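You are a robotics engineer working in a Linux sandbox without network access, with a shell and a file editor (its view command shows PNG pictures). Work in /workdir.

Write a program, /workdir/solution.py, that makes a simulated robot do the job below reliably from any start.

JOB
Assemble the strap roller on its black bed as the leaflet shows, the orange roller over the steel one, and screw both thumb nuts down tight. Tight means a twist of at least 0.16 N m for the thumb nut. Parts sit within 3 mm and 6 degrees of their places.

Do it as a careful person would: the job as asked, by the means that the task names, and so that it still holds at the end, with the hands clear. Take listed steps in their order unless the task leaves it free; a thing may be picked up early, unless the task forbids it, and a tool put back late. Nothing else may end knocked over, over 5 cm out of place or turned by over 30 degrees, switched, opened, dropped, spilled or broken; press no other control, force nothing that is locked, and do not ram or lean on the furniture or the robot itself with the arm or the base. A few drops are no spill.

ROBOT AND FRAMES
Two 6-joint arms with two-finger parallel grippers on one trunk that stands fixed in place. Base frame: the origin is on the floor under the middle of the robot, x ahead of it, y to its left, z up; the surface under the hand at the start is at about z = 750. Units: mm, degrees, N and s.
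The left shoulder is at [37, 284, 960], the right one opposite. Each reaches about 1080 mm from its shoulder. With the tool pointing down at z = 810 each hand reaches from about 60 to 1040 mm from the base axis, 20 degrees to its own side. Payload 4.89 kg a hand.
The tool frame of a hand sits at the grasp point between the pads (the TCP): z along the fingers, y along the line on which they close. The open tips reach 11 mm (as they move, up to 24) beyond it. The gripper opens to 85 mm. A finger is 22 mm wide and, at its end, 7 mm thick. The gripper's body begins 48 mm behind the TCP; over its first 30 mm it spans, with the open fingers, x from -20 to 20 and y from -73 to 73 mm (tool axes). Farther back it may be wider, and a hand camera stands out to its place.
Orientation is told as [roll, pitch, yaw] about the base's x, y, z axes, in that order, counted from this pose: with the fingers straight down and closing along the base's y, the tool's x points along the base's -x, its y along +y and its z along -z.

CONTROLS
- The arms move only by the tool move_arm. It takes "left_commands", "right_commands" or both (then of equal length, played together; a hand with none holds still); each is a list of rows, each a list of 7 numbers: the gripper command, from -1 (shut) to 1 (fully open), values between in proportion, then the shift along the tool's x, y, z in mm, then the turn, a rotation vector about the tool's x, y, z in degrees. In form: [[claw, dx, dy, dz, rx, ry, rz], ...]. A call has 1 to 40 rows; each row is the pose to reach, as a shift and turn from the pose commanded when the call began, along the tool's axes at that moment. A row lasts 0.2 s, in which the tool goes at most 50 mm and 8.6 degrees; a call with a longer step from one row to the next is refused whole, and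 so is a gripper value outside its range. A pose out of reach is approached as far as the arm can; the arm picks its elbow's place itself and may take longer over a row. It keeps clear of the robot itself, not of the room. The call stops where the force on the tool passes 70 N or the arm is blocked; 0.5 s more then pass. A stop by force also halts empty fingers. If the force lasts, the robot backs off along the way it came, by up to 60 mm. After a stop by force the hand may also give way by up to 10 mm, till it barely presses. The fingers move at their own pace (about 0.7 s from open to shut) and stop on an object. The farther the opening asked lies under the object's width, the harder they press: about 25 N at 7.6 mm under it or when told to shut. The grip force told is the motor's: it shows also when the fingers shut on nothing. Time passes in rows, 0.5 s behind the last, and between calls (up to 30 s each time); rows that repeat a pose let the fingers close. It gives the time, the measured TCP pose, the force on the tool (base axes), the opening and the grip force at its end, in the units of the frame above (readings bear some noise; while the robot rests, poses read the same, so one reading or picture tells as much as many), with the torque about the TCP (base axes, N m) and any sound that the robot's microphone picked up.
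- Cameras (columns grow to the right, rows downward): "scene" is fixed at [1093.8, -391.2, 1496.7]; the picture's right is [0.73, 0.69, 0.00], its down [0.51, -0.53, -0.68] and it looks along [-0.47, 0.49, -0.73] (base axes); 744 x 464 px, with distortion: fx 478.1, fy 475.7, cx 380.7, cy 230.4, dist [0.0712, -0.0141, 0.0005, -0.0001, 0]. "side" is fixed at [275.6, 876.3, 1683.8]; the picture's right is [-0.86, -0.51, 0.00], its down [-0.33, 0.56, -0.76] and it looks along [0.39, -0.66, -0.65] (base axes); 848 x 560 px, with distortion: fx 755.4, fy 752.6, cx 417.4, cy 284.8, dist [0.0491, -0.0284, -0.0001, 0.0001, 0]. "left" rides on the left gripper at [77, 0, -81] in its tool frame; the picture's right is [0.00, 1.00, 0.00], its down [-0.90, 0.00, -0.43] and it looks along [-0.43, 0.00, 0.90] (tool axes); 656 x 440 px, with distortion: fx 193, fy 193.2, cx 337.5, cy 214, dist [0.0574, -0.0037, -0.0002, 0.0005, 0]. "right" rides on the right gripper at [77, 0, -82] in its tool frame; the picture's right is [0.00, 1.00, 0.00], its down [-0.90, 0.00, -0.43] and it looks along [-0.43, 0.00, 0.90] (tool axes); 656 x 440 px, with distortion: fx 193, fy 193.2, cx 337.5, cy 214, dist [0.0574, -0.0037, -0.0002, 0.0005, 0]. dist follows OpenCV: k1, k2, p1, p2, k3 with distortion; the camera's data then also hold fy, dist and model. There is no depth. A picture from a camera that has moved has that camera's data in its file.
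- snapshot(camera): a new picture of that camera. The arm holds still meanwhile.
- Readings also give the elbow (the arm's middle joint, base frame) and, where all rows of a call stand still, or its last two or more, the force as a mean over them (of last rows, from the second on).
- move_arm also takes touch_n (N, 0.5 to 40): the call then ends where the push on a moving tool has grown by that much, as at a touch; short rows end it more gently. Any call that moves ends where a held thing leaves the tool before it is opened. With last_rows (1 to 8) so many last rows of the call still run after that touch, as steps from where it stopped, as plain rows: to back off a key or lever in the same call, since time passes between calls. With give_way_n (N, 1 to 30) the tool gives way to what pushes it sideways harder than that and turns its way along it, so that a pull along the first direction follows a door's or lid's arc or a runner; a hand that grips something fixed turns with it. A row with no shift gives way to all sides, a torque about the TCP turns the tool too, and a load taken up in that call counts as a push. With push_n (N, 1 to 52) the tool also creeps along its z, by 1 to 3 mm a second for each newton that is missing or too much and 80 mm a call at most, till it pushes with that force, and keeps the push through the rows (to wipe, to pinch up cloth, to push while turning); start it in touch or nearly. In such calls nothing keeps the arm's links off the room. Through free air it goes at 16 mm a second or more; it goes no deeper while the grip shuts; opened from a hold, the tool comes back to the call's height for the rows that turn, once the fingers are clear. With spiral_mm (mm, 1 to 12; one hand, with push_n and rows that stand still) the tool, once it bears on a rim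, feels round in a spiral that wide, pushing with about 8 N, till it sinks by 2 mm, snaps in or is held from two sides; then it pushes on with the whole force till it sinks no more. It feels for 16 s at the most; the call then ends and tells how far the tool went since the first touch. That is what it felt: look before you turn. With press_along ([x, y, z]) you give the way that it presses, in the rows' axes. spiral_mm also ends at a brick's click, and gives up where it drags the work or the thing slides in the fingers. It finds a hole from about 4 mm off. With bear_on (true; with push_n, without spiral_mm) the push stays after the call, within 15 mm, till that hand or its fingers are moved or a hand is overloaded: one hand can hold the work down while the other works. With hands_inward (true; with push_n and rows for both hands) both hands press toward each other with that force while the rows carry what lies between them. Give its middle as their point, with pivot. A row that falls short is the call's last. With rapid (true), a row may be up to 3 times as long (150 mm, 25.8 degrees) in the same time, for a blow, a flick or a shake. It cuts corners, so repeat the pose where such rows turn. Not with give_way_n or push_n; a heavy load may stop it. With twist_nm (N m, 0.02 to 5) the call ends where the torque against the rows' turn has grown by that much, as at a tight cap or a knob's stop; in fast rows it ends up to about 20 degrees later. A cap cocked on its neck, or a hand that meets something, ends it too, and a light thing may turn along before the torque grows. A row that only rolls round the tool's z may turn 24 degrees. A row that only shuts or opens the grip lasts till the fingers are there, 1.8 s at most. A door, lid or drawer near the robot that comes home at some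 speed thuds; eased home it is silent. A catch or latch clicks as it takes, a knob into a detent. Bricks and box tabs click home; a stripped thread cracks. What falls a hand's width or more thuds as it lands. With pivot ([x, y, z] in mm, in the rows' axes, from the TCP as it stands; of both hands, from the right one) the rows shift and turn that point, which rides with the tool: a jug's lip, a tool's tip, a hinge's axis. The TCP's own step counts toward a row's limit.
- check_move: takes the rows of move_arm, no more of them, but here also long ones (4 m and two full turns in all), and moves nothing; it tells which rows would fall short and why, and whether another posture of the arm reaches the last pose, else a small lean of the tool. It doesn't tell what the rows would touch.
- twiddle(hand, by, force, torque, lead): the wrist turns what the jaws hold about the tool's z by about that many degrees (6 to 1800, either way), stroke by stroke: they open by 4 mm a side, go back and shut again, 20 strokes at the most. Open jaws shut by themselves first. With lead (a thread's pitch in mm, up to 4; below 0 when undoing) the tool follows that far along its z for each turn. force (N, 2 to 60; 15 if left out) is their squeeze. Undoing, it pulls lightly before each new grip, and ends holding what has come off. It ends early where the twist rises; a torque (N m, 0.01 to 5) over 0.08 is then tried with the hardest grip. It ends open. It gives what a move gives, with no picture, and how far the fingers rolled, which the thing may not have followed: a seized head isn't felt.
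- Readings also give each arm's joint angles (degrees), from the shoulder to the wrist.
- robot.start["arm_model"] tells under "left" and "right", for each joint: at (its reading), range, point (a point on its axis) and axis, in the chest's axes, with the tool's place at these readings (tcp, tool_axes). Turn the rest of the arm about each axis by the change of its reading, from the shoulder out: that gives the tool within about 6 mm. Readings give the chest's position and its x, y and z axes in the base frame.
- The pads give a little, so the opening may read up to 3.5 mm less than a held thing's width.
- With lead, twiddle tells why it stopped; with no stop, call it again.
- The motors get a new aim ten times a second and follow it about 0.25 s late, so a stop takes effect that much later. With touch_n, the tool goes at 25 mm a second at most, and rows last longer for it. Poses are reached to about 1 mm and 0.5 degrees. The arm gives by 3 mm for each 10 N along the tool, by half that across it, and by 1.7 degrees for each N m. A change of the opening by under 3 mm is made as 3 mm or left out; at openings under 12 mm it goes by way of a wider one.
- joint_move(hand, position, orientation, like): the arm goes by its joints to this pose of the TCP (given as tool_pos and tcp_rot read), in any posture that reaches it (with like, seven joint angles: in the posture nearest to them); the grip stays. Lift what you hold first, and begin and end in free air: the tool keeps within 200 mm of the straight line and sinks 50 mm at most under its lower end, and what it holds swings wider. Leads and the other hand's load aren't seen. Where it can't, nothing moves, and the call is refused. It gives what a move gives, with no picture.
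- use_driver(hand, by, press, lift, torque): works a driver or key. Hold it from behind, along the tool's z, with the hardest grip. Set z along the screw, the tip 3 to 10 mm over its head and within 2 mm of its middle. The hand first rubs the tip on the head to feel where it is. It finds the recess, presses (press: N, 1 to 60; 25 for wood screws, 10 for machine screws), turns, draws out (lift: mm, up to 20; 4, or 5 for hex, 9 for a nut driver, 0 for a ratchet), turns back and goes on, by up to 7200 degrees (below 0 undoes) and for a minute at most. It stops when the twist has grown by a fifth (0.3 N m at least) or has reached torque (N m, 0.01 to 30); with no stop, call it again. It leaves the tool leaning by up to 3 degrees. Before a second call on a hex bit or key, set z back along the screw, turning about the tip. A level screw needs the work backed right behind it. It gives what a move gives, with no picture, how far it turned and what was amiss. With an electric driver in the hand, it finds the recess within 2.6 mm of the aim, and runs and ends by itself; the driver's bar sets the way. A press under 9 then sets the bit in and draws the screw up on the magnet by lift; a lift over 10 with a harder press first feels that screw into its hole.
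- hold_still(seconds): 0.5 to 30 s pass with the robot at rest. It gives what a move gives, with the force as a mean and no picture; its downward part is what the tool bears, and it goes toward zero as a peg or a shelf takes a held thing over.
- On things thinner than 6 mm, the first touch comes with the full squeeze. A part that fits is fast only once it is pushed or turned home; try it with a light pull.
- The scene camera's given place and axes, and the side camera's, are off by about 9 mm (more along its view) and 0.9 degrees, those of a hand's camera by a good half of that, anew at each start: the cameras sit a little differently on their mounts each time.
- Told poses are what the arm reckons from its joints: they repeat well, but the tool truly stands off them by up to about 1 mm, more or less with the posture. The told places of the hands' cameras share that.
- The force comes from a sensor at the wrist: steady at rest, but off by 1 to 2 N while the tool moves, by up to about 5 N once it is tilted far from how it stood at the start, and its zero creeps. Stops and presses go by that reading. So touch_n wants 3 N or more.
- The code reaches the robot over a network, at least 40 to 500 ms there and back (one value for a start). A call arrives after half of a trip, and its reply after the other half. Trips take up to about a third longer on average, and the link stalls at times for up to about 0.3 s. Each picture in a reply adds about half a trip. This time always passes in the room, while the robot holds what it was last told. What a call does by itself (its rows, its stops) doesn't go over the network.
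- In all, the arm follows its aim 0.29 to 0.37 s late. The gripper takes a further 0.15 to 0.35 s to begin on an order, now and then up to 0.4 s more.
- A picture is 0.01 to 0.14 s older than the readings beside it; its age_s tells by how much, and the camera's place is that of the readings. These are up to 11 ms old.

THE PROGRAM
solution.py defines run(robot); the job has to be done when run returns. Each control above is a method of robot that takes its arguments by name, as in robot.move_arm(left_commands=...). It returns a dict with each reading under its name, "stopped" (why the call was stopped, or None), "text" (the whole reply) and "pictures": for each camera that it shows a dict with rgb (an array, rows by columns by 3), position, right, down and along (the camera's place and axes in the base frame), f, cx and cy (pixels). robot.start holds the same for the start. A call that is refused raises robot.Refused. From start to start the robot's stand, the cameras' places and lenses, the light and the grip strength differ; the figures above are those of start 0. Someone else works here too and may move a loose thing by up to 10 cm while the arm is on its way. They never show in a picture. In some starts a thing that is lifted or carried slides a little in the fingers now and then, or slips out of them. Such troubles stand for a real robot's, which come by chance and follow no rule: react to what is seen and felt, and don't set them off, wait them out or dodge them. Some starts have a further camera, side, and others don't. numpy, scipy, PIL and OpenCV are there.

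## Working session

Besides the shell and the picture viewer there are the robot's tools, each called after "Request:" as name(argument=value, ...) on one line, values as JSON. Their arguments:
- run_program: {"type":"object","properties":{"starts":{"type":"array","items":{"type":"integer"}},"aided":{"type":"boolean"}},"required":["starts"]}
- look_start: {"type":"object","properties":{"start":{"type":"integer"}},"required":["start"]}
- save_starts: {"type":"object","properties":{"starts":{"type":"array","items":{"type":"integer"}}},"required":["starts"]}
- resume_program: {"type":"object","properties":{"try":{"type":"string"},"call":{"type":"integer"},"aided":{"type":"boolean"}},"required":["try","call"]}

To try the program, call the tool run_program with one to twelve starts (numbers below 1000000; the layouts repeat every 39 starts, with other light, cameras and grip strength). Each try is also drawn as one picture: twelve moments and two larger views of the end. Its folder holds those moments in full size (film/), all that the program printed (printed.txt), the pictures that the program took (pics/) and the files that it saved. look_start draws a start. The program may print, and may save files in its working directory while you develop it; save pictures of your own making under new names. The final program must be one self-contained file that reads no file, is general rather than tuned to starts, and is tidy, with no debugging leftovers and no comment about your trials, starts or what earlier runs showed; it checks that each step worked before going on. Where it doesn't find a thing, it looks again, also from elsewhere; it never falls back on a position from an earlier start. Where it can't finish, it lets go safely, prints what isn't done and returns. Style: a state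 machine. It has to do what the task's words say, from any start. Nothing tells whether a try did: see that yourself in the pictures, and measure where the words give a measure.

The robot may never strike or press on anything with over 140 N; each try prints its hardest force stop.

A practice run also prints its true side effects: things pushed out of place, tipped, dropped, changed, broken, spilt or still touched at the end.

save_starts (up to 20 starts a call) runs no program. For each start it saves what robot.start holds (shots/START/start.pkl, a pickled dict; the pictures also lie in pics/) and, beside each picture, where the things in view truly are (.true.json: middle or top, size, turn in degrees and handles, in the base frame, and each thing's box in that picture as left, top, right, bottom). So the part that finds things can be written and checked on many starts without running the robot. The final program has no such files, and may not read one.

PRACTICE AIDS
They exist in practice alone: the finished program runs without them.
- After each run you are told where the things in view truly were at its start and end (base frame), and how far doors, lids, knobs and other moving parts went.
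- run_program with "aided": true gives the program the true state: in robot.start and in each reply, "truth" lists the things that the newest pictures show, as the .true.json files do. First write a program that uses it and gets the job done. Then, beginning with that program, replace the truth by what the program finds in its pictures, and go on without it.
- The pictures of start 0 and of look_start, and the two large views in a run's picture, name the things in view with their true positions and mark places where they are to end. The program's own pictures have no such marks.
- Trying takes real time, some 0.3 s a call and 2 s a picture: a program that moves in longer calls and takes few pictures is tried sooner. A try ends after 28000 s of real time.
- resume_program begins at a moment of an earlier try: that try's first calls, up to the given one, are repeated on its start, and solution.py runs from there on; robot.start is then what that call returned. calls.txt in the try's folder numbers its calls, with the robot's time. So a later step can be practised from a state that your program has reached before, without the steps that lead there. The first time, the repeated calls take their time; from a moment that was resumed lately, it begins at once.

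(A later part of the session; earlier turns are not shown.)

```bash
cd /workdir; python3 -c "
import json,glob,pickle
for s in range(39):
    d={}
    for f in sorted(glob.glob(f'shots/{s}/pics/*.true.json')):
        t=json.load(open(f))['things']
        for x in t: d[(x['name'],tuple(x.get('centre',x.get('top',[]))))]=x
    st=pickle.load(open(f'shots/{s}/start.pkl','rb'))
    b=[x for x in d.values() if x['name']=='roller bed']
    sig=sorted([ (x['name'][:9],int(x['centre'][0]-b[0]['centre'][0]),int(x['centre'][1]-b[0]['centre'][1]),x.get('yaw')) for x in d.values() if 'size' in x and x['name'] not in ('roller bed','leaflet','cream project board')]) if b else [(x['name'],x['centre']) for x in d.values()]
    if s==0: s0=sig
    print(s,''.join(c[0:2] for c in st['pictures']),st['left_tool_pos'],st['right_tool_pos'],st['pictures']['left']['rgb'].shape, st['pictures']['left']['f'], st['pictures']['scene']['position'],st['pictures']['scene']['f'], b and b[0]['centre'], sig==s0 or [x for x in sig if x not in s0])
"
```

```text
0 scrilesi [561.0, 200.6, 1101.8] [538.4, -155.6, 1074.1] (440, 656, 3) 193.0 [1093.8 -391.2 1496.7] 478.1 [760.0, 155.0, 846.0] True
1 scrilesi [586.5, 206.2, 1044.1] [647.1, -301.2, 1035.1] (440, 656, 3) 193.0 [1224.7 -373.9 1518.7] 497.8 [860.0, 105.0, 846.0] True
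2 scrilesi [547.6, 121.0, 1049.3] [666.1, -305.5, 1085.0] (440, 656, 3) 193.0 [1182.9 -351.1 1508. ] 508.2 [760.0, 55.0, 846.0] True
3 scrilesi [636.2, 236.2, 1108.1] [510.7, -230.6, 1117.3] (440, 656, 3) 193.0 [ 481.4 -508.7 1533.6] 566.9 [810.0, 155.0, 846.0] True
4 scrilesi [558.4, 217.3, 1099.4] [578.1, -268.8, 1123.8] (440, 656, 3) 193.0 [ 467.4  607.1 1443. ] 617.0 [810.0, 105.0, 846.0] True
5 scrilesi [546.6, 124.0, 1084.1] [510.8, -317.0, 1092.4] (440, 656, 3) 193.0 [ 303.  -802.6 1821.9] 617.0 [860.0, 5.0, 846.0] True
6 scrilesi [569.1, 189.3, 1114.8] [500.8, -251.8, 1077.9] (440, 656, 3) 193.0 [ 457.1 -538.7 1586.1] 573.7 [810.0, 55.0, 846.0] True
7 scrilesi [632.6, 199.2, 1062.1] [519.3, -211.0, 1118.3] (440, 656, 3) 193.0 [1055.4  270.6 1610. ] 488.8 [760.0, 105.0, 846.0] True
8 scrilesi [568.4, 210.9, 1051.0] [669.1, -312.1, 1020.0] (440, 656, 3) 193.0 [ 275.7 -352.2 1575. ] 607.7 [760.0, 155.0, 846.0] True
9 scrilesi [665.9, 221.3, 1044.0] [376.4, -625.8, 1028.7] (440, 656, 3) 193.0 [ 208.  -682.8 1657.1] 617.0 [860.0, 105.0, 846.0] True
10 scrilesi [645.9, 247.5, 1058.3] [589.4, -308.5, 1027.9] (440, 656, 3) 193.0 [1034.5 -669.7 1351.7] 496.7 [760.0, 55.0, 846.0] True
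11 scrilesi [649.5, 299.9, 1090.4] [592.5, -246.4, 1048.8] (440, 656, 3) 193.0 [ 334.6  661.4 1346.3] 617.0 [810.0, 155.0, 846.0] True
12 scrilesi [566.4, 202.3, 1043.2] [522.9, -202.5, 1116.4] (440, 656, 3) 193.0 [ 441.1 -622.6 1445.8] 579.9 [810.0, 105.0, 846.0] True
13 scrilesi [534.4, 168.8, 1051.4] [491.3, -269.1, 1096.0] (440, 656, 3) 193.0 [ 271.  -696.7 1363.2] 617.0 [] [('slotted cheek', [905.0, 155.0, 811.0]), ('brass pressure pad', [823.0, 155.0, 788.0]), ('slotted cheek', [905.0, -127.0, 811.0]), ('brass pressure pad', [823.0, -122.0, 788.0]), ('steel roller', [917.0, -230.0, 793.0]), ('rubber roller', [857.0, -230.0, 793.0]), ('bridge bar', [805.0, -240.0, 788.0]), ('strap guide', [830.0, -375.0, 797.0]), ('thumb nut', [917.0, -325.0, 782.0]), ('thumb nut', [917.0, -385.0, 782.0])]
14 scrilesi [619.1, 166.2, 1041.1] [555.2, -287.7, 1123.5] (440, 656, 3) 193.0 [ 510.9 -653.2 1498.5] 547.2 [810.0, 55.0, 846.0] True
15 scrilesi [539.2, 153.3, 1085.7] [600.1, -302.7, 1109.2] (440, 656, 3) 193.0 [ 930.8 -549.4 1510.7] 477.9 [760.0, 105.0, 846.0] True
16 scrilesi [581.4, 244.8, 1114.7] [632.4, -224.8, 1105.1] (440, 656, 3) 193.0 [ 175.6  921.3 1561.5] 617.0 [760.0, 155.0, 846.0] True
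17 scrilesi [642.7, 272.8, 1032.0] [605.0, -213.9, 1116.3] (440, 656, 3) 193.0 [ 971.3 -634.2 1445.6] 488.5 [860.0, 105.0, 846.0] True
18 scrilesi [523.7, 200.5, 1028.7] [534.3, -286.6, 1094.1] (440, 656, 3) 193.0 [ 811.1  592.9 1420.5] 524.4 [760.0, 55.0, 846.0] True
19 scrilesi [626.7, 325.0, 1029.4] [527.3, -190.7, 1022.7] (440, 656, 3) 193.0 [ 994.8  652.9 1411.9] 572.5 [810.0, 155.0, 846.0] True
20 scrilesi [512.9, 226.0, 1067.3] [599.3, -269.7, 1042.3] (440, 656, 3) 193.0 [ 479.3  505.3 1555.7] 617.0 [810.0, 105.0, 846.0] True
21 scrilesi [640.7, 142.0, 1045.8] [492.7, -342.6, 1093.3] (440, 656, 3) 193.0 [ 366.7 -706.2 1435.5] 617.0 [860.0, 5.0, 846.0] True
22 scrilesi [636.9, 205.7, 1047.1] [615.1, -354.7, 1100.1] (440, 656, 3) 193.0 [1210.8  234.3 1518.9] 537.5 [810.0, 55.0, 846.0] True
23 scrilesi [537.2, 160.1, 1115.8] [597.0, -316.1, 1070.9] (440, 656, 3) 193.0 [1182.  -229.1 1535.3] 517.0 [760.0, 105.0, 846.0] True
24 scrilesi [579.3, 236.9, 1052.7] [595.1, -180.2, 1124.0] (440, 656, 3) 193.0 [ 903.5 -604.6 1400.9] 492.4 [760.0, 155.0, 846.0] True
25 scrilesi [635.8, 263.0, 1101.8] [620.6, -245.7, 1069.1] (440, 656, 3) 193.0 [1046.4  442.9 1569.9] 500.1 [860.0, 105.0, 846.0] True
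26 scrilesi [546.9, 123.1, 1107.8] [584.9, -365.8, 1086.5] (440, 656, 3) 193.0 [ 889.9 -495.3 1610.3] 448.5 [760.0, 55.0, 846.0] True
27 scrilesi [625.9, 301.2, 1118.5] [536.9, -161.2, 1105.4] (440, 656, 3) 193.0 [ 766.  -471.3 1599.7] 468.6 [810.0, 155.0, 846.0] True
28 scrilesi [524.6, 196.6, 1093.2] [518.5, -213.3, 1100.1] (440, 656, 3) 193.0 [1055.8 -631.6 1360. ] 480.8 [810.0, 105.0, 846.0] True
29 scrilesi [544.2, 133.2, 1069.9] [661.8, -320.5, 1073.2] (440, 656, 3) 193.0 [ 388.7  491.5 1899.6] 617.0 [860.0, 5.0, 846.0] True
30 scrilesi [539.5, 152.8, 1039.1] [685.7, -405.1, 1027.9] (440, 656, 3) 193.0 [ 536.3  480.8 1494.9] 601.8 [810.0, 55.0, 846.0] True
31 scrilesi [619.9, 292.5, 1103.7] [582.6, -246.8, 1062.8] (440, 656, 3) 193.0 [ 688.4 -684.  1428.5] 504.9 [760.0, 105.0, 846.0] True
32 scrilesi [539.9, 149.7, 1111.0] [587.1, -330.0, 1110.7] (440, 656, 3) 193.0 [ 809.1  482.9 1575. ] 426.8 [810.0, 105.0, 846.0] True
33 scrilesi [619.5, 162.3, 1052.2] [655.0, -322.7, 1042.5] (440, 656, 3) 193.0 [1084.3  500.5 1382.6] 584.9 [860.0, 5.0, 846.0] True
34 scrilesi [523.7, 200.3, 1114.9] [511.2, -229.9, 1127.8] (440, 656, 3) 193.0 [ 343.9 -700.9 1875.7] 617.0 [] [('slotted cheek', [855.0, 205.0, 811.0]), ('brass pressure pad', [773.0, 205.0, 788.0]), ('slotted cheek', [855.0, -77.0, 811.0]), ('brass pressure pad', [773.0, -72.0, 788.0]), ('steel roller', [867.0, -180.0, 793.0]), ('rubber roller', [807.0, -180.0, 793.0]), ('bridge bar', [755.0, -190.0, 788.0]), ('strap guide', [780.0, -325.0, 797.0]), ('thumb nut', [867.0, -275.0, 782.0]), ('thumb nut', [867.0, -335.0, 782.0])]
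35 scrilesi [576.6, 186.2, 1064.8] [560.8, -237.1, 1129.0] (440, 656, 3) 193.0 [ 486.5  671.8 1378.5] 617.0 [760.0, 105.0, 846.0] True
36 scrilesi [611.5, 216.0, 1120.5] [549.7, -321.3, 1039.4] (440, 656, 3) 193.0 [  66.5  734.5 1537.5] 617.0 [810.0, 55.0, 846.0] True
37 scrilesi [525.1, 196.9, 1052.6] [692.7, -281.7, 1028.7] (440, 656, 3) 193.0 [ 415.5  625.7 1417.1] 617.0 [760.0, 105.0, 846.0] True
38 scrilesi [589.7, 237.9, 1038.3] [549.6, -235.5, 1088.1] (440, 656, 3) 193.0 [ 921.5 -522.2 1540.6] 485.1 [760.0, 105.0, 846.0] True
```

```bash
cd /workdir; python3 -c "
import json,glob,pickle
R=[]
for f in glob.glob('shots/*/pics/*.true.json'):
    for x in json.load(open(f))['things']:
        if x['name']=='leaflet':
            b=x['box']; c=json.load(open(f.replace('.true','')))
            R.append(((b[2]-b[0])*(b[3]-b[1]),f,b,c['position'],c['f']))
for r in sorted(R)[::-1][:25]: print(r)
"
mkdir -p v; python3 -c "
from PIL import Image
ims=[Image.open(f'shots/{s}/pics/000_scene.png') for s in range(12)]
W=Image.new('RGB',(744*3,464*4))
for i,m in enumerate(ims): W.paste(m,(744*(i%3),464*(i//3)))
W.save('v/a.png')"
```

```text
(174960, 'shots/37/pics/000_side.true.json', [-19, 215, 467, 575], [1122.5, 422.6, 1463.1], 736.2)
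(143190, 'shots/16/pics/000_side.true.json', [410, 178, 780, 565], [1188.0, -411.1, 1380.8], 594.0)
(138976, 'shots/2/pics/000_side.true.json', [120, 21, 464, 425], [470.2, 523.4, 1503.6], 755.4)
(137365, 'shots/35/pics/000_side.true.json', [372, 241, 787, 572], [1171.1, -340.5, 1497.3], 611.4)
(134946, 'shots/8/pics/000_side.true.json', [7, 281, 466, 575], [1029.9, 376.9, 1557.5], 663.0)
(130326, 'shots/22/pics/000_side.true.json', [87, -4, 493, 317], [510.2, 116.9, 1735.0], 755.4)
(108192, 'shots/7/pics/000_side.true.json', [53, 117, 421, 411], [215.3, 629.6, 1226.4], 755.4)
(107172, 'shots/14/pics/000_side.true.json', [66, 343, 534, 572], [1243.3, 221.2, 1498.4], 637.1)
(101100, 'shots/35/pics/000_scene.true.json', [32, 35, 332, 372], [486.5, 671.8, 1378.5], 617.0)
(99456, 'shots/11/pics/000_side.true.json', [454, 73, 750, 409], [510.3, -662.2, 1346.4], 712.6)
(98736, 'shots/2/pics/000_scene.true.json', [335, 199, 698, 471], [1182.9, -351.1, 1508.0], 508.2)
(91324, 'shots/37/pics/000_scene.true.json', [132, 29, 421, 345], [415.5, 625.7, 1417.1], 617.0)
(90792, 'shots/0/pics/000_scene.true.json', [386, 148, 677, 460], [1093.8, -391.2, 1496.7], 478.1)
(90475, 'shots/38/pics/000_side.true.json', [190, -3, 575, 232], [430.0, 75.8, 1745.5], 755.4)
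(87894, 'shots/3/pics/000_side.true.json', [94, 315, 436, 572], [1027.9, 378.0, 1626.3], 535.5)
(83571, 'shots/9/pics/000_side.true.json', [535, 255, 848, 522], [1137.1, -604.0, 1688.2], 578.1)
(82944, 'shots/8/pics/000_scene.true.json', [349, 23, 637, 311], [275.7, -352.2, 1575.0], 607.7)
(80598, 'shots/11/pics/000_scene.true.json', [63, 76, 366, 342], [334.6, 661.4, 1346.3], 617.0)
(76360, 'shots/10/pics/000_scene.true.json', [435, 88, 665, 420], [1034.5, -669.7, 1351.7], 496.7)
(75057, 'shots/10/pics/000_side.true.json', [265, -3, 646, 194], [464.5, -56.0, 1769.2], 755.4)
(73780, 'shots/2/pics/000_right.true.json', [367, 247, 707, 464], [589.5, -304.7, 1166.2], 193.0)
(72128, 'shots/22/pics/000_scene.true.json', [86, 286, 478, 470], [1210.8, 234.3, 1518.9], 537.5)
(71781, 'shots/16/pics/000_right.true.json', [370, 251, 707, 464], [556.2, -224.7, 1186.6], 193.0)
(70192, 'shots/37/pics/000_right.true.json', [379, 250, 707, 464], [616.3, -281.5, 1110.0], 193.0)
(69696, 'shots/14/pics/000_scene.true.json', [393, 47, 635, 335], [510.9, -653.2, 1498.5], 547.2)
```

View /workdir/v/a.png

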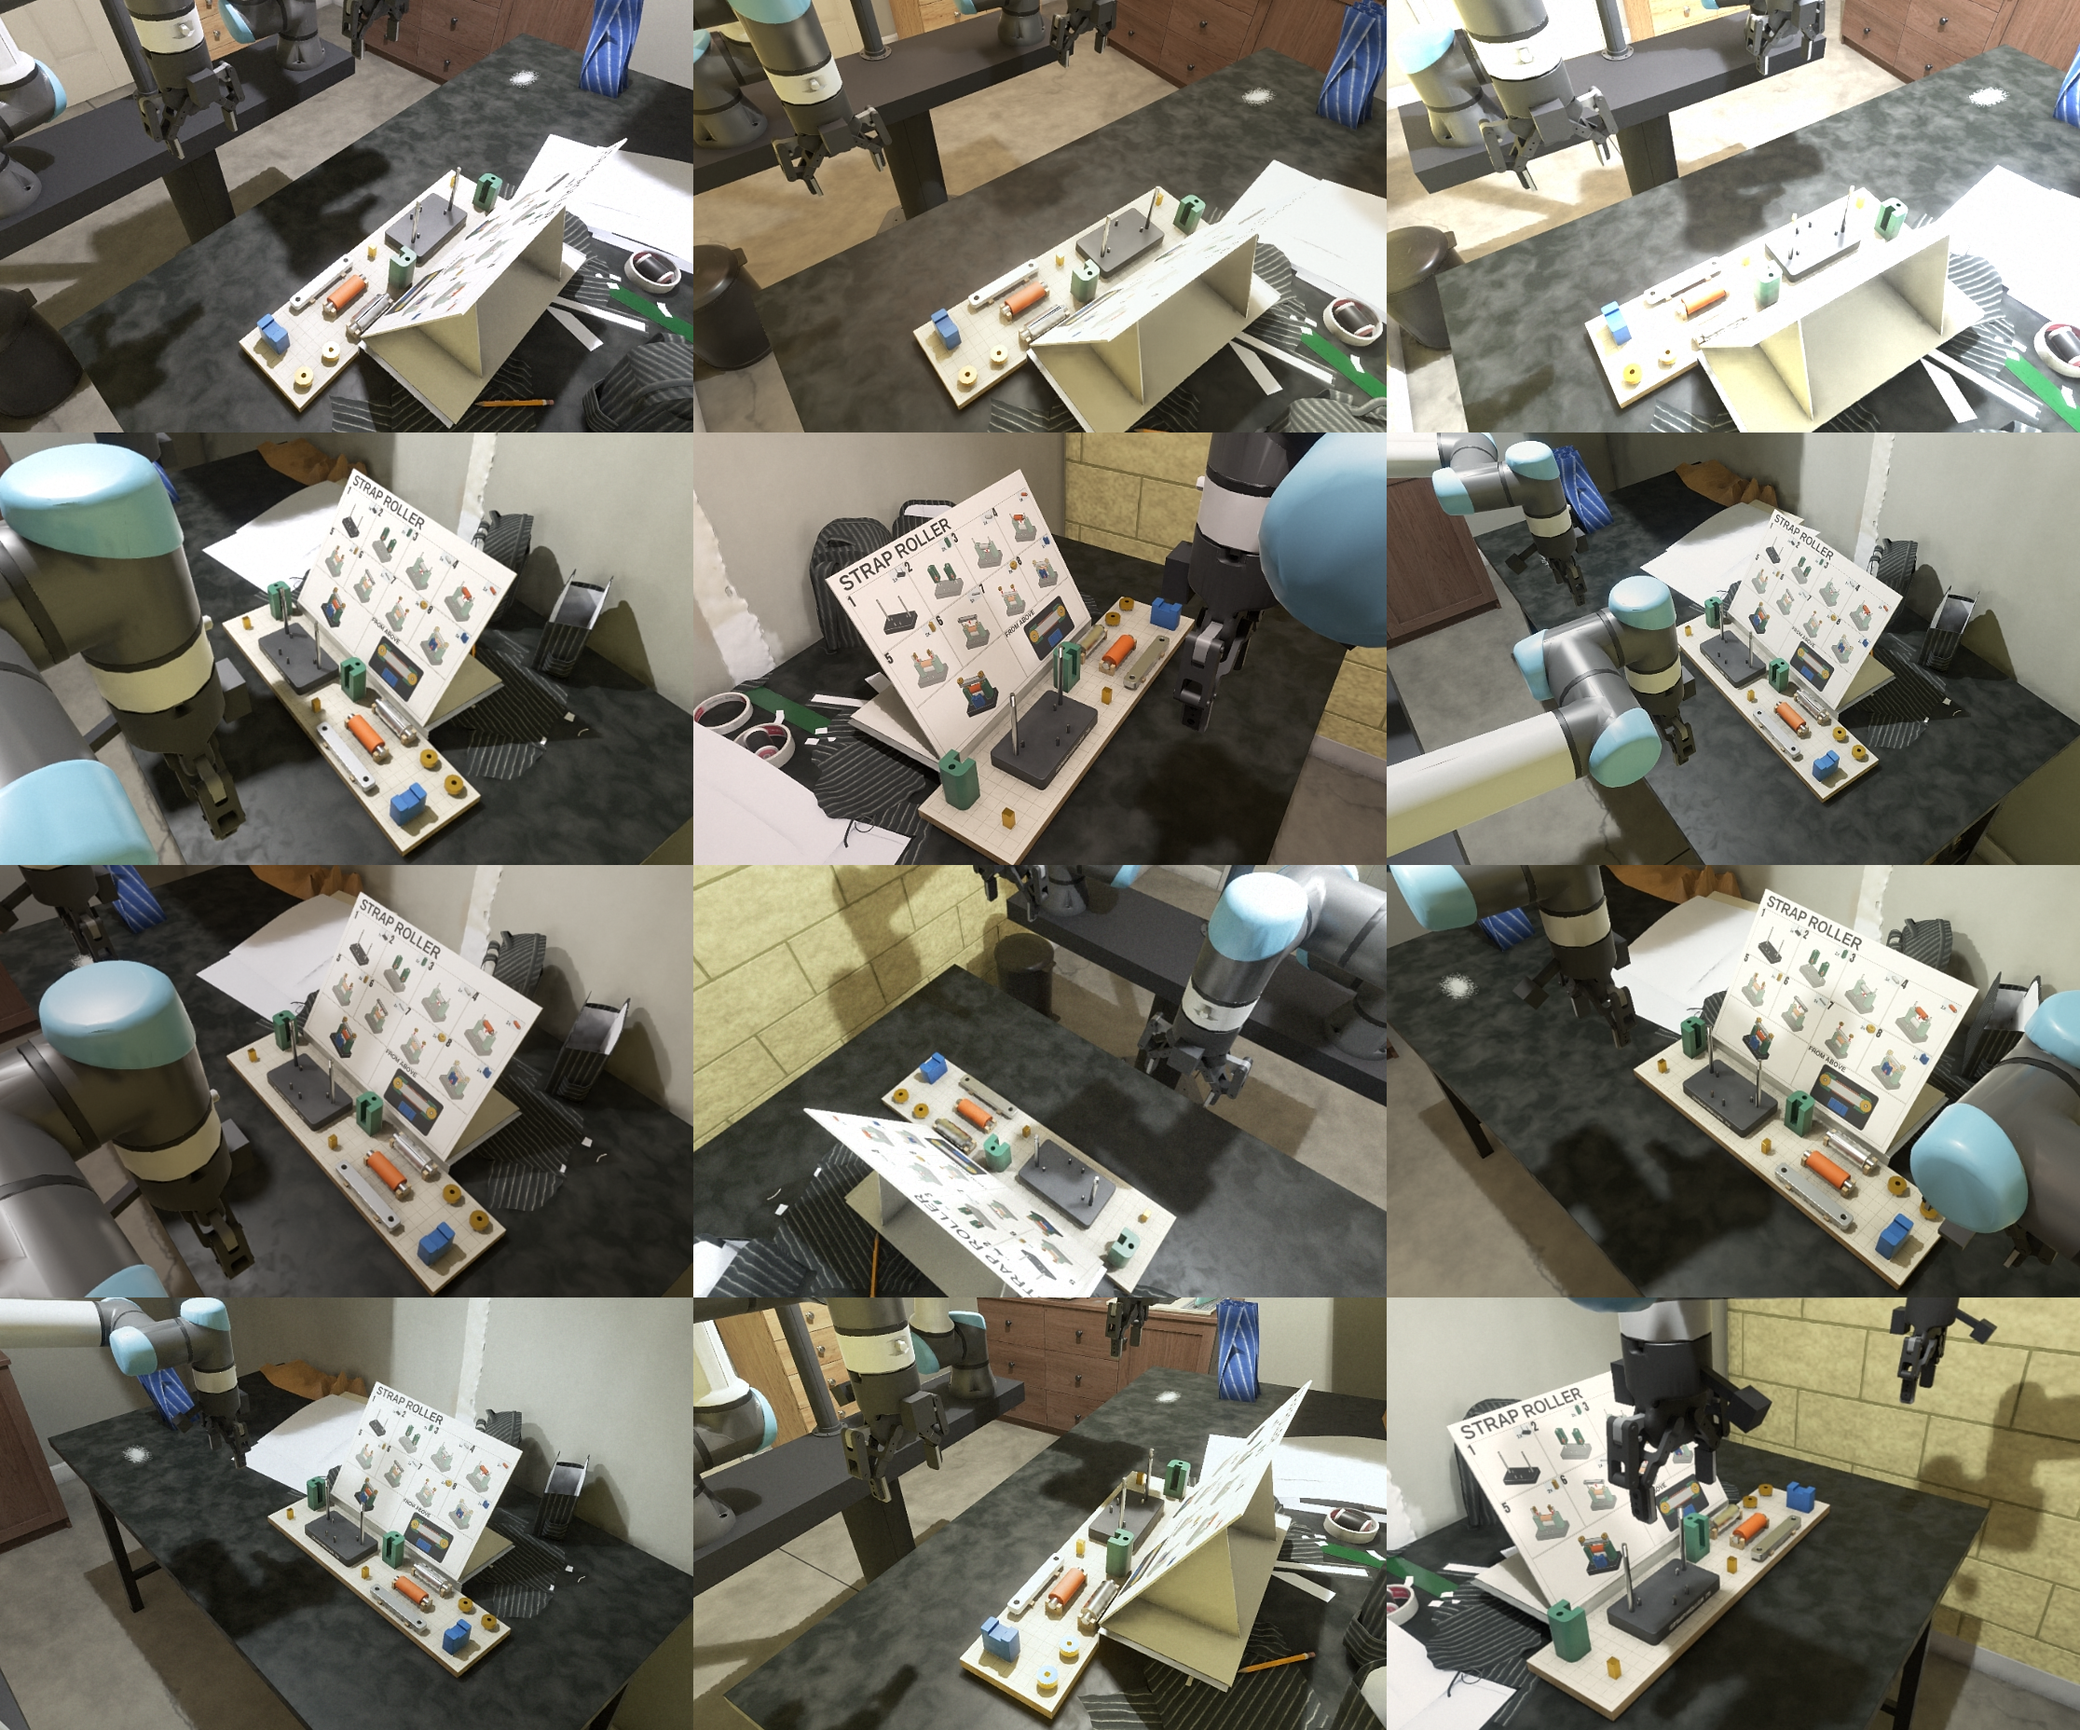

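```bash
mkdir -p /workdir/dev; cd /workdir; cat > dev/base.py <<'EOF'
import numpy as np, cv2, pickle, json
from scipy.spatial.transform import Rotation as Rot

R0 = np.diag([-1.0, 1.0, -1.0])
def orient(roll=0, pitch=0, yaw=0):
    return Rot.from_euler('xyz', [roll, pitch, yaw], degrees=True).as_matrix() @ R0

class Arm:
    def __init__(s, robot, hand):
        s.robot, s.hand = robot, hand
        s.last = robot.start
        s.p = np.array(robot.start[hand+'_tool_pos'], float)
        s.R = orient(*robot.start[hand+'_tcp_rot'])
        s.claw = 1.0
    def meas(s):
        return np.array(s.last[s.hand+'_tool_pos'], float), orient(*s.last[s.hand+'_tcp_rot'])
    def rows(s, way, step=45, turn=8):
        rows=[]; p0,Ra=s.p,s.R; c0=s.claw
        for p,R,c in way:
            p=p0 if p is None else np.array(p,float); R=Ra if R is None else R; c=c0 if c is None else c
            rv=Rot.from_matrix(Ra.T@R).as_rotvec()
            n=max(1,int(np.ceil(max(np.linalg.norm(p-p0)/step,np.degrees(np.linalg.norm(rv))/turn))))
            for i in range(1,n+1):
                q=p0+(p-p0)*i/n; Q=Ra@Rot.from_rotvec(rv*i/n).as_matrix()
                rows.append([c,*(s.R.T@(q-s.p)),*np.degrees(Rot.from_matrix(s.R.T@Q).as_rotvec())])
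            p0,Ra,c0=p,R,c
        return [[float(x) for x in r] for r in rows],p0,Ra,c0
    def path(s, way, step=45, turn=8, **kw):
        rows,p,R,c=s.rows(way,step,turn)
        r=s.robot.move_arm(**{s.hand+'_commands':rows},**kw)
        s.last=r; s.claw=c
        if r['stopped'] or kw.get('push_n') or kw.get('give_way_n'):
            s.p,s.R=s.meas()
        else:
            s.p,s.R=p,R
        return r
    def go(s,p=None,R=None,claw=None,**kw):
        return s.path([(p,R,claw)],**kw)
    def brief(s):
        r=s.last;h=s.hand
        return f"t={r['clock']} p={r[h+'_tool_pos']} rot={r[h+'_tcp_rot']} F={r[h+'_wrist_force']} T={r[h+'_ft_torque']} o={r[h+'_opening']} g={r[h+'_gripper_force']} stop={r['stopped']}"
EOF
cat dev/base.py > solution.py; cat >> solution.py <<'EOF'

def run(robot):
    L=Arm(robot,'left'); Rr=Arm(robot,'right')
    shots=[]
    def snap(a):
        r=robot.snapshot(camera=a.hand); shots.append((a.hand,r['pictures'][a.hand],a.meas())); return r
    cam=np.array([77,0,-81.])
    r=Rr.go([500,-400,1100]); print(r['text']); print(r.keys(), r['pictures'].keys())
    n=np.array([-0.809,0,0.588]); u=np.array([0.588,0,0.809]); c=np.array([937,80,932.])
    R=orient(0,-28.5,0)
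    for k,(v,ys) in enumerate([(110,[230,130,30,-70]),(15,[-70,30,130,230]),(-70,[180,0])]):
        for y in ys:
            cp=c+u*(v-10)+n*(150 if k<2 else 190); cp[1]=y
            p=cp-R@cam
            if k==2: continue
            L.go(p,R); print(L.brief()); r=snap(L)
    print(r['text'])
    R=orient(0,-10,0)
    for y in (180,0):
        L.go([760,y,985],R); print(L.brief()); snap(L)
    pickle.dump(shots,open('shots.pkl','wb'))
EOF
```

```text
(no output)
```

Request:
run_program(starts=[0], aided=true)

```text
start 0: the program ran to its end; ended at 22 s after 21 calls; force stops 0; side effects: none; picture: runs/003_start0/film.png
truly, at the start (base frame, mm): slotted cheek middle [805.0, 305.0, 811.0], turned 90.0 degrees; brass pressure pad middle [723.0, 305.0, 788.0], turned -90.0 degrees; slotted cheek middle [805.0, 23.0, 811.0], turned 0.0 degrees; brass pressure pad middle [723.0, 28.0, 788.0], turned -90.0 degrees; steel roller middle [817.0, -80.0, 793.0], turned -166.0 degrees; rubber roller middle [757.0, -80.0, 793.0], turned -166.0 degrees; bridge bar middle [705.0, -90.0, 788.0], turned -90.0 degrees; strap guide middle [730.0, -225.0, 797.0], turned 0.0 degrees; thumb nut middle [817.0, -175.0, 782.0], turned -90.0 degrees; thumb nut middle [817.0, -235.0, 782.0], turned -90.0 degrees; roller bed middle [760.0, 155.0, 846.0], turned -90.0 degrees; cream project board middle [858.0, 40.0, 774.0], turned -90.0 degrees; leaflet middle [937.0, 80.0, 932.0], turned -90.0 degrees
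truly, at the end (base frame, mm): slotted cheek middle [805.0, 305.0, 811.0], turned 90.0 degrees; brass pressure pad middle [723.0, 305.0, 788.0], turned -90.0 degrees; slotted cheek middle [805.0, 23.0, 811.0], turned 0.0 degrees; brass pressure pad middle [723.0, 28.0, 788.0], turned -90.0 degrees; steel roller middle [817.0, -80.0, 793.0], turned -166.0 degrees; rubber roller middle [757.0, -80.0, 793.0], turned -166.0 degrees; bridge bar middle [705.0, -90.0, 788.0], turned -90.0 degrees; strap guide middle [730.0, -225.0, 798.0], turned 0.0 degrees; thumb nut middle [817.0, -175.0, 782.0], turned -90.0 degrees; thumb nut middle [817.0, -235.0, 782.0], turned -90.0 degrees; roller bed middle [760.0, 155.0, 846.0], turned -90.0 degrees; leaflet middle [943.0, 81.0, 932.0], turned -91.0 degrees; cream project board middle [858.0, 40.0, 774.0], turned -90.0 degrees; narrow cloth offcut middle [865.0, 371.0, 751.0], its own corners [[795.0, 425.0, 751.0], [849.0, 322.0, 752.0], [932.0, 351.0, 750.0], [934.0, 405.0, 762.0]], 100% lying open; large cloth offcut middle [965.0, 323.0, 754.0], its own corners [[919.0, 404.0, 761.0], [880.0, 299.0, 753.0], [1033.0, 213.0, 752.0], [1042.0, 360.0, 751.0]], 100% lying open; long strap blank middle [1024.0, 203.0, 750.0], its own corners [[866.0, 160.0, 750.0], [881.0, 124.0, 750.0], [1183.0, 246.0, 750.0], [1168.0, 282.0, 750.0]], 100% lying open
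clock: 2.0
left_tool_pos: [561.0, 200.5, 1101.8]
left_tcp_rot: [0.0, 0.0, 0.0]
left_wrist_force: [0.0, 0.2, -0.1]
left_ft_torque: [-0.02, 0.02, -0.01]
left_opening: 85.1
left_gripper_force: 0.0
left_joint angles: [9.5, 5.4, 0.0, 90.3, 95.8, 90.0, 9.5]
left_elbow: [97.9, 406.0, 1382.9]
right_tool_pos: [499.4, -399.7, 1100.5]
right_tcp_rot: [0.2, 0.0, 0.0]
right_wrist_force: [0.3, 0.1, 0.1]
right_ft_torque: [-0.04, 0.06, 0.0]
right_opening: 85.1
right_gripper_force: 0.0
right_joint angles: [-15.2, -9.7, 0.0, 105.0, 95.3, 89.8, -15.2]
right_elbow: [-7.0, -393.9, 1379.1]
right joints allow a turn about the tool's z of: [190.0, -160.0]
chest position: [0.1, 0.1, 960.0]
chest axes: [[1.0, -0.0001, 0.0], [0.0001, 1.0, 0.0], [0.0, 0.0, 1.0]]
dict_keys(['stopped', 'text', 'clock', 'left_tool_pos', 'left_tcp_rot', 'left_wrist_force', 'left_ft_torque', 'left_opening', 'left_gripper_force', 'left_joint angles', 'left_elbow', 'right_tool_pos', 'right_tcp_rot', 'right_wrist_force', 'right_ft_torque', 'right_opening', 'right_gripper_force', 'right_joint angles', 'right_elbow', "right joints allow a turn about the tool's z of", 'chest position', 'chest axes', 'truth', 'pictures']) dict_keys([])
t=4.8 p=[980.4, 229.9, 1067.7] rot=[0.0, -28.3, 0.0] F=[-1.4, -0.9, 3.0] T=[0.06, 0.04, 0.01] o=85.1 g=0.2 stop=None
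t=7.3 p=[980.8, 130.2, 1067.3] rot=[0.0, -28.5, 0.0] F=[-0.9, -1.6, 2.2] T=[0.09, 0.14, 0.03] o=85.1 g=0.1 stop=None
t=8.7 p=[979.5, 87.3, 1066.1] rot=[0.0, -28.7, 0.0] F=[-0.1, -1.1, 1.8] T=[0.14, 0.12, 0.08] o=85.1 g=0.0 stop=None
t=10.9 p=[977.8, 81.1, 1065.9] rot=[-0.2, -28.9, 0.0] F=[0.3, -0.6, 2.3] T=[0.08, 0.21, 0.05] o=85.1 g=0.0 stop=None
t=12.7 p=[922.1, 81.2, 989.1] rot=[-0.2, -29.0, 0.1] F=[-0.1, -1.3, 2.1] T=[0.17, 0.13, 0.1] o=85.1 g=0.0 stop=None
t=14.3 p=[922.9, 180.4, 988.8] rot=[-0.3, -28.9, 0.0] F=[0.2, -1.2, 1.6] T=[0.15, 0.12, 0.09] o=85.1 g=0.0 stop=None
t=15.9 p=[923.0, 281.0, 987.8] rot=[-0.3, -28.9, 0.0] F=[0.1, -0.9, 2.1] T=[0.14, 0.15, 0.06] o=85.1 g=0.1 stop=None
t=17.6 p=[923.3, 381.4, 988.0] rot=[-0.3, -28.9, 0.1] F=[0.7, -1.5, 2.0] T=[0.17, 0.22, 0.11] o=85.1 g=0.1 stop=None
taken
t=19.4 p=[758.2, 331.4, 982.1] rot=[-0.2, -10.6, 0.0] F=[-0.1, -0.6, 0.6] T=[0.11, 0.05, 0.04] o=85.1 g=0.1 stop=None
t=22.1 p=[757.8, 151.6, 982.6] rot=[-0.3, -10.4, 0.0] F=[-0.3, -0.1, 0.7] T=[0.0, 0.0, 0.01] o=85.1 g=0.1 stop=None
```

```bash
cd /workdir; ls -R runs/003_start0; cat runs/003_start0/calls.txt | cut -c1-250
```

```text
runs/003_start0:
calls.txt
film
film.png
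pics
printed.txt
shots.pkl
solution.py

runs/003_start0/film:
00_0s.png
01_0s.png
02_7s.png
03_7s.png
04_7s.png
05_13s.png
06_13s.png
07_19s.png
08_19s.png
09_19s.png
10_22s.png
11_22s.png

runs/003_start0/pics:
000_left.json
000_left.png
000_right.json
000_right.png
000_scene.json
000_scene.png
000_side.json
000_side.png
003_left.json
003_left.png
006_left.json
006_left.png
008_left.json
008_left.png
010_left.json
010_left.png
013_left.json
013_left.png
015_left.json
015_left.png
017_left.json
017_left.png
019_left.json
019_left.png
022_left.json
022_left.png
024_left.json
024_left.png
1 2.0 s move_arm
2 4.8 s move_arm
3 4.9 s snapshot
4 7.3 s move_arm
5 7.5 s snapshot
6 8.7 s move_arm
7 8.9 s snapshot
8 10.9 s move_arm
9 11.0 s snapshot
10 12.7 s move_arm
11 12.8 s snapshot
12 14.3 s move_arm
13 14.5 s snapshot
14 15.9 s move_arm
15 16.1 s snapshot
16 17.6 s move_arm
17 17.7 s snapshot
18 19.4 s move_arm
19 19.5 s snapshot
20 22.1 s move_arm
21 22.2 s snapshot
```

View /workdir/runs/003_start0/film.png

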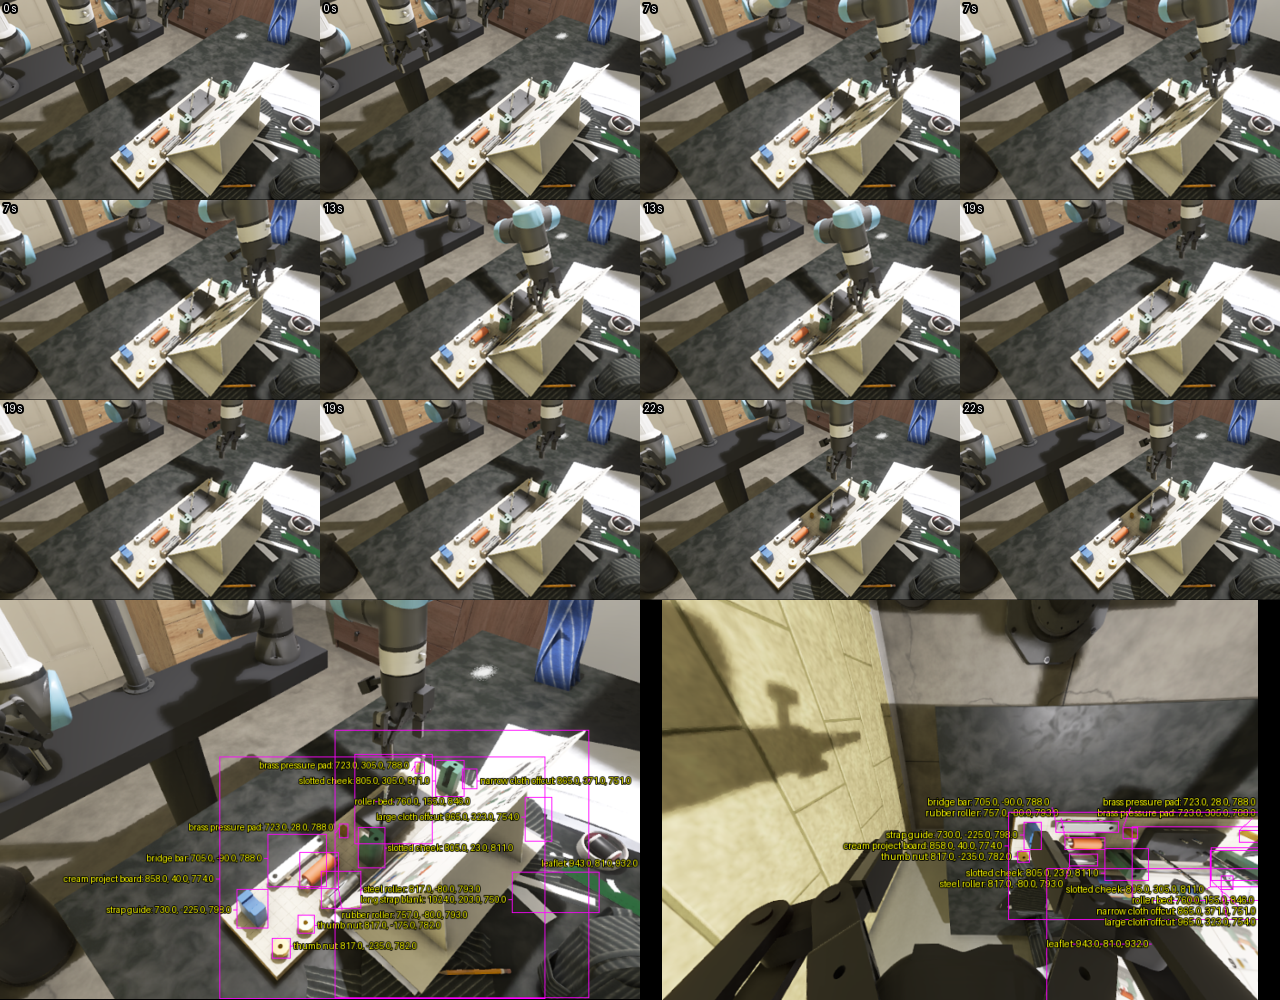

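```bash
cd /workdir; cat > dev/mont.py <<'EOF'
import sys
from PIL import Image
# usage: mont.py out cols scale rot crop(l,t,r,b|-) files...
out,cols,scale,rot,crop=sys.argv[1:6]; fs=sys.argv[6:]
cols=int(cols);scale=float(scale)
ims=[]
for f in fs:
    m=Image.open(f).convert('RGB')
    if crop!='-': m=m.crop(tuple(map(int,crop.split(','))))
    m=m.rotate(int(rot),expand=True)
    ims.append(m.resize((int(m.width*scale),int(m.height*scale)),Image.BICUBIC))
w=max(m.width for m in ims);h=max(m.height for m in ims)
W=Image.new('RGB',(w*cols,h*((len(ims)+cols-1)//cols)))
for i,m in enumerate(ims): W.paste(m,(w*(i%cols),h*(i//cols)))
W.save(out)
EOF
P=runs/003_start0/pics; python3 dev/mont.py v/a.png 2 2 180 100,40,560,400 $P/003_left.png $P/008_left.png $P/015_left.png $P/013_left.png
```

```text
(no output)
```

View /workdir/v/a.png

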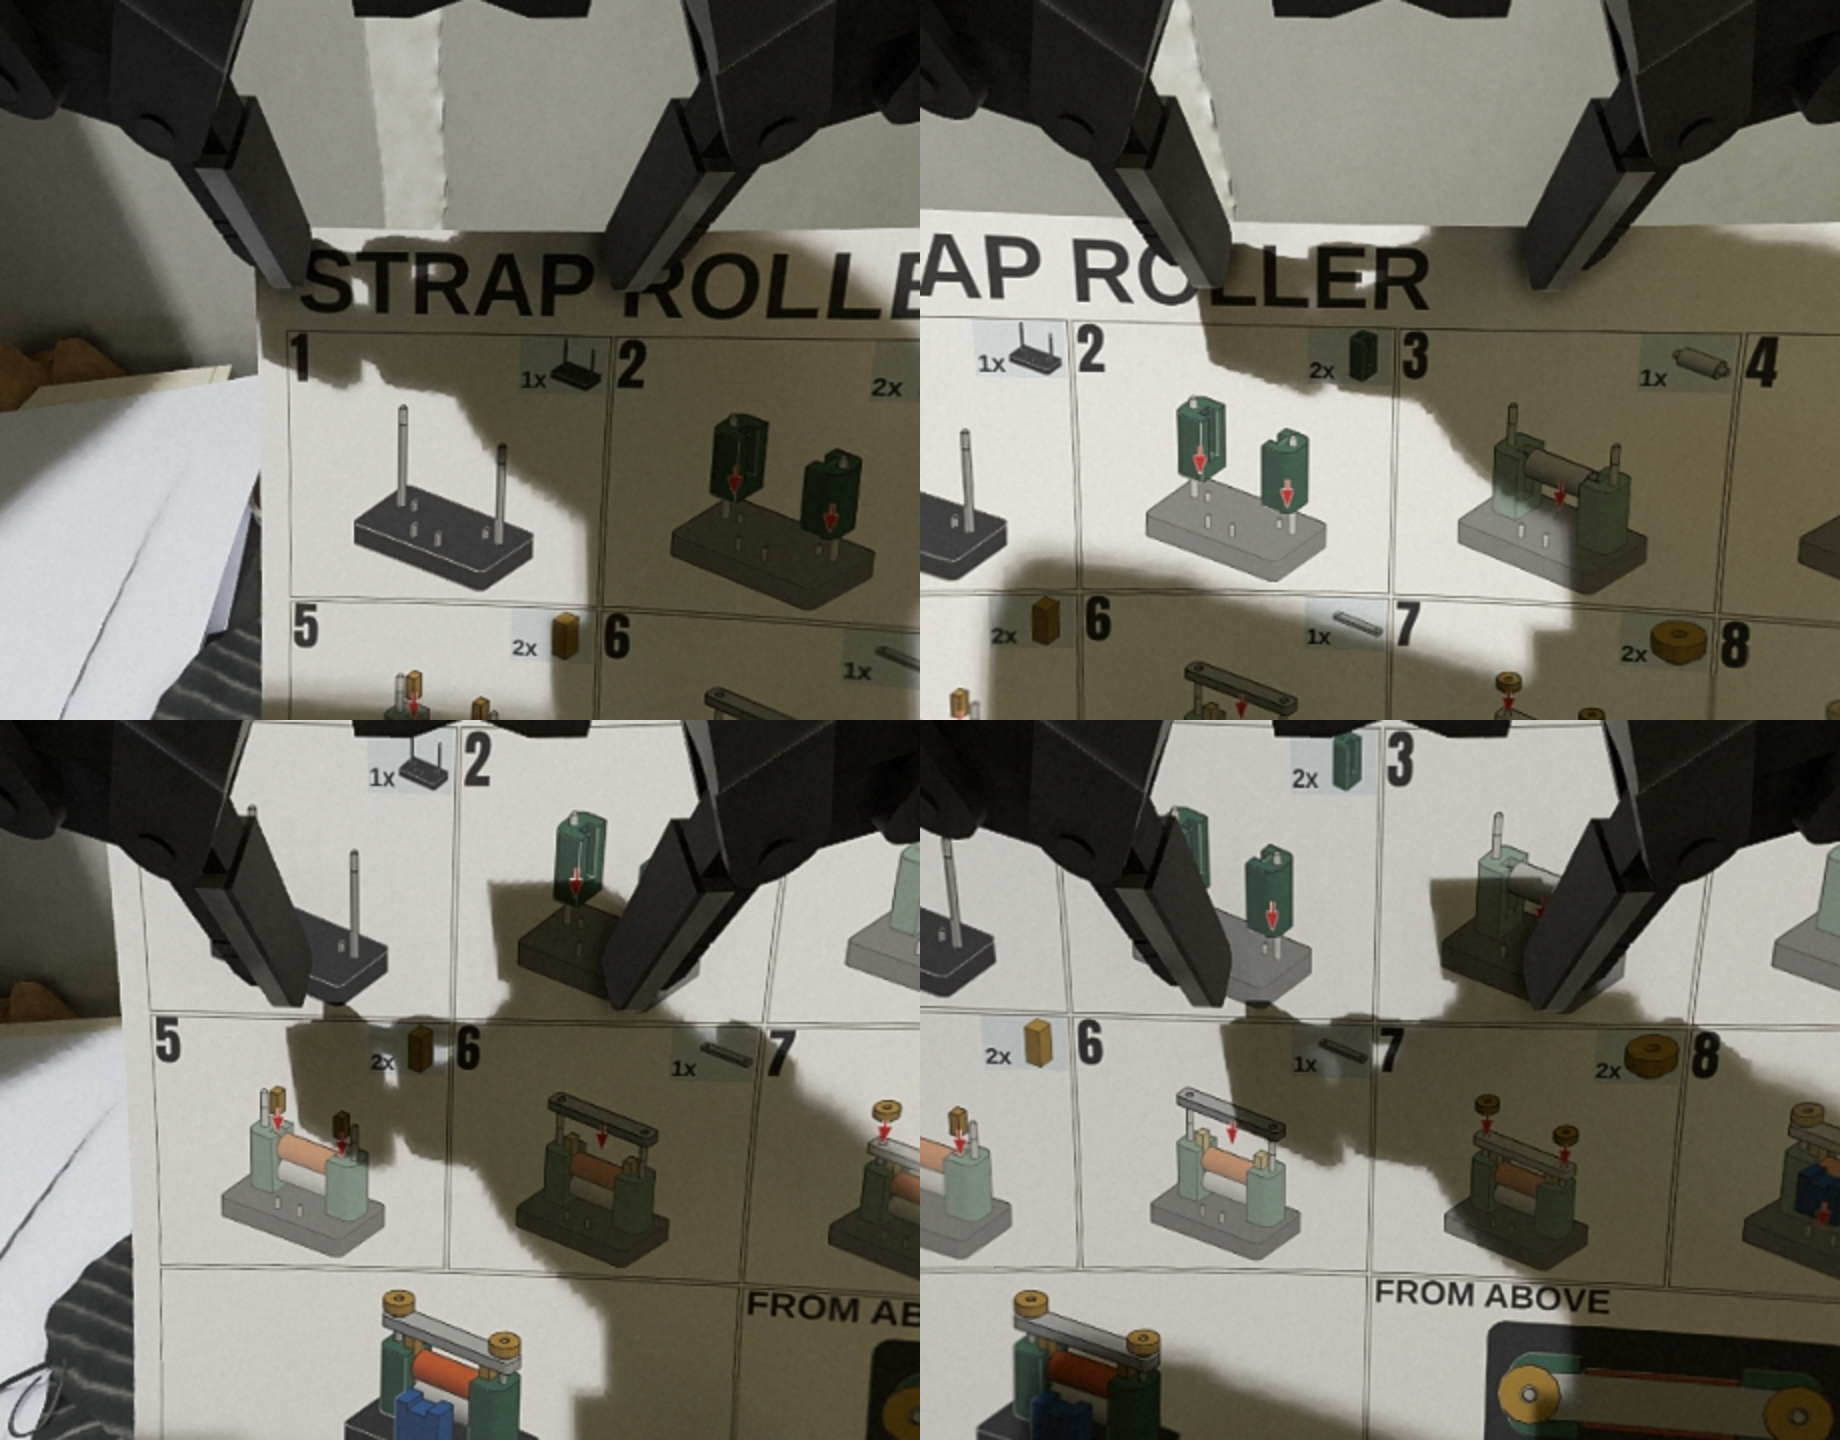

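```bash
cd /workdir; P=runs/003_start0/pics; python3 dev/mont.py v/a.png 1 2.5 180 0,0,656,400 $P/022_left.png $P/024_left.png
```

```text
(no output)
```

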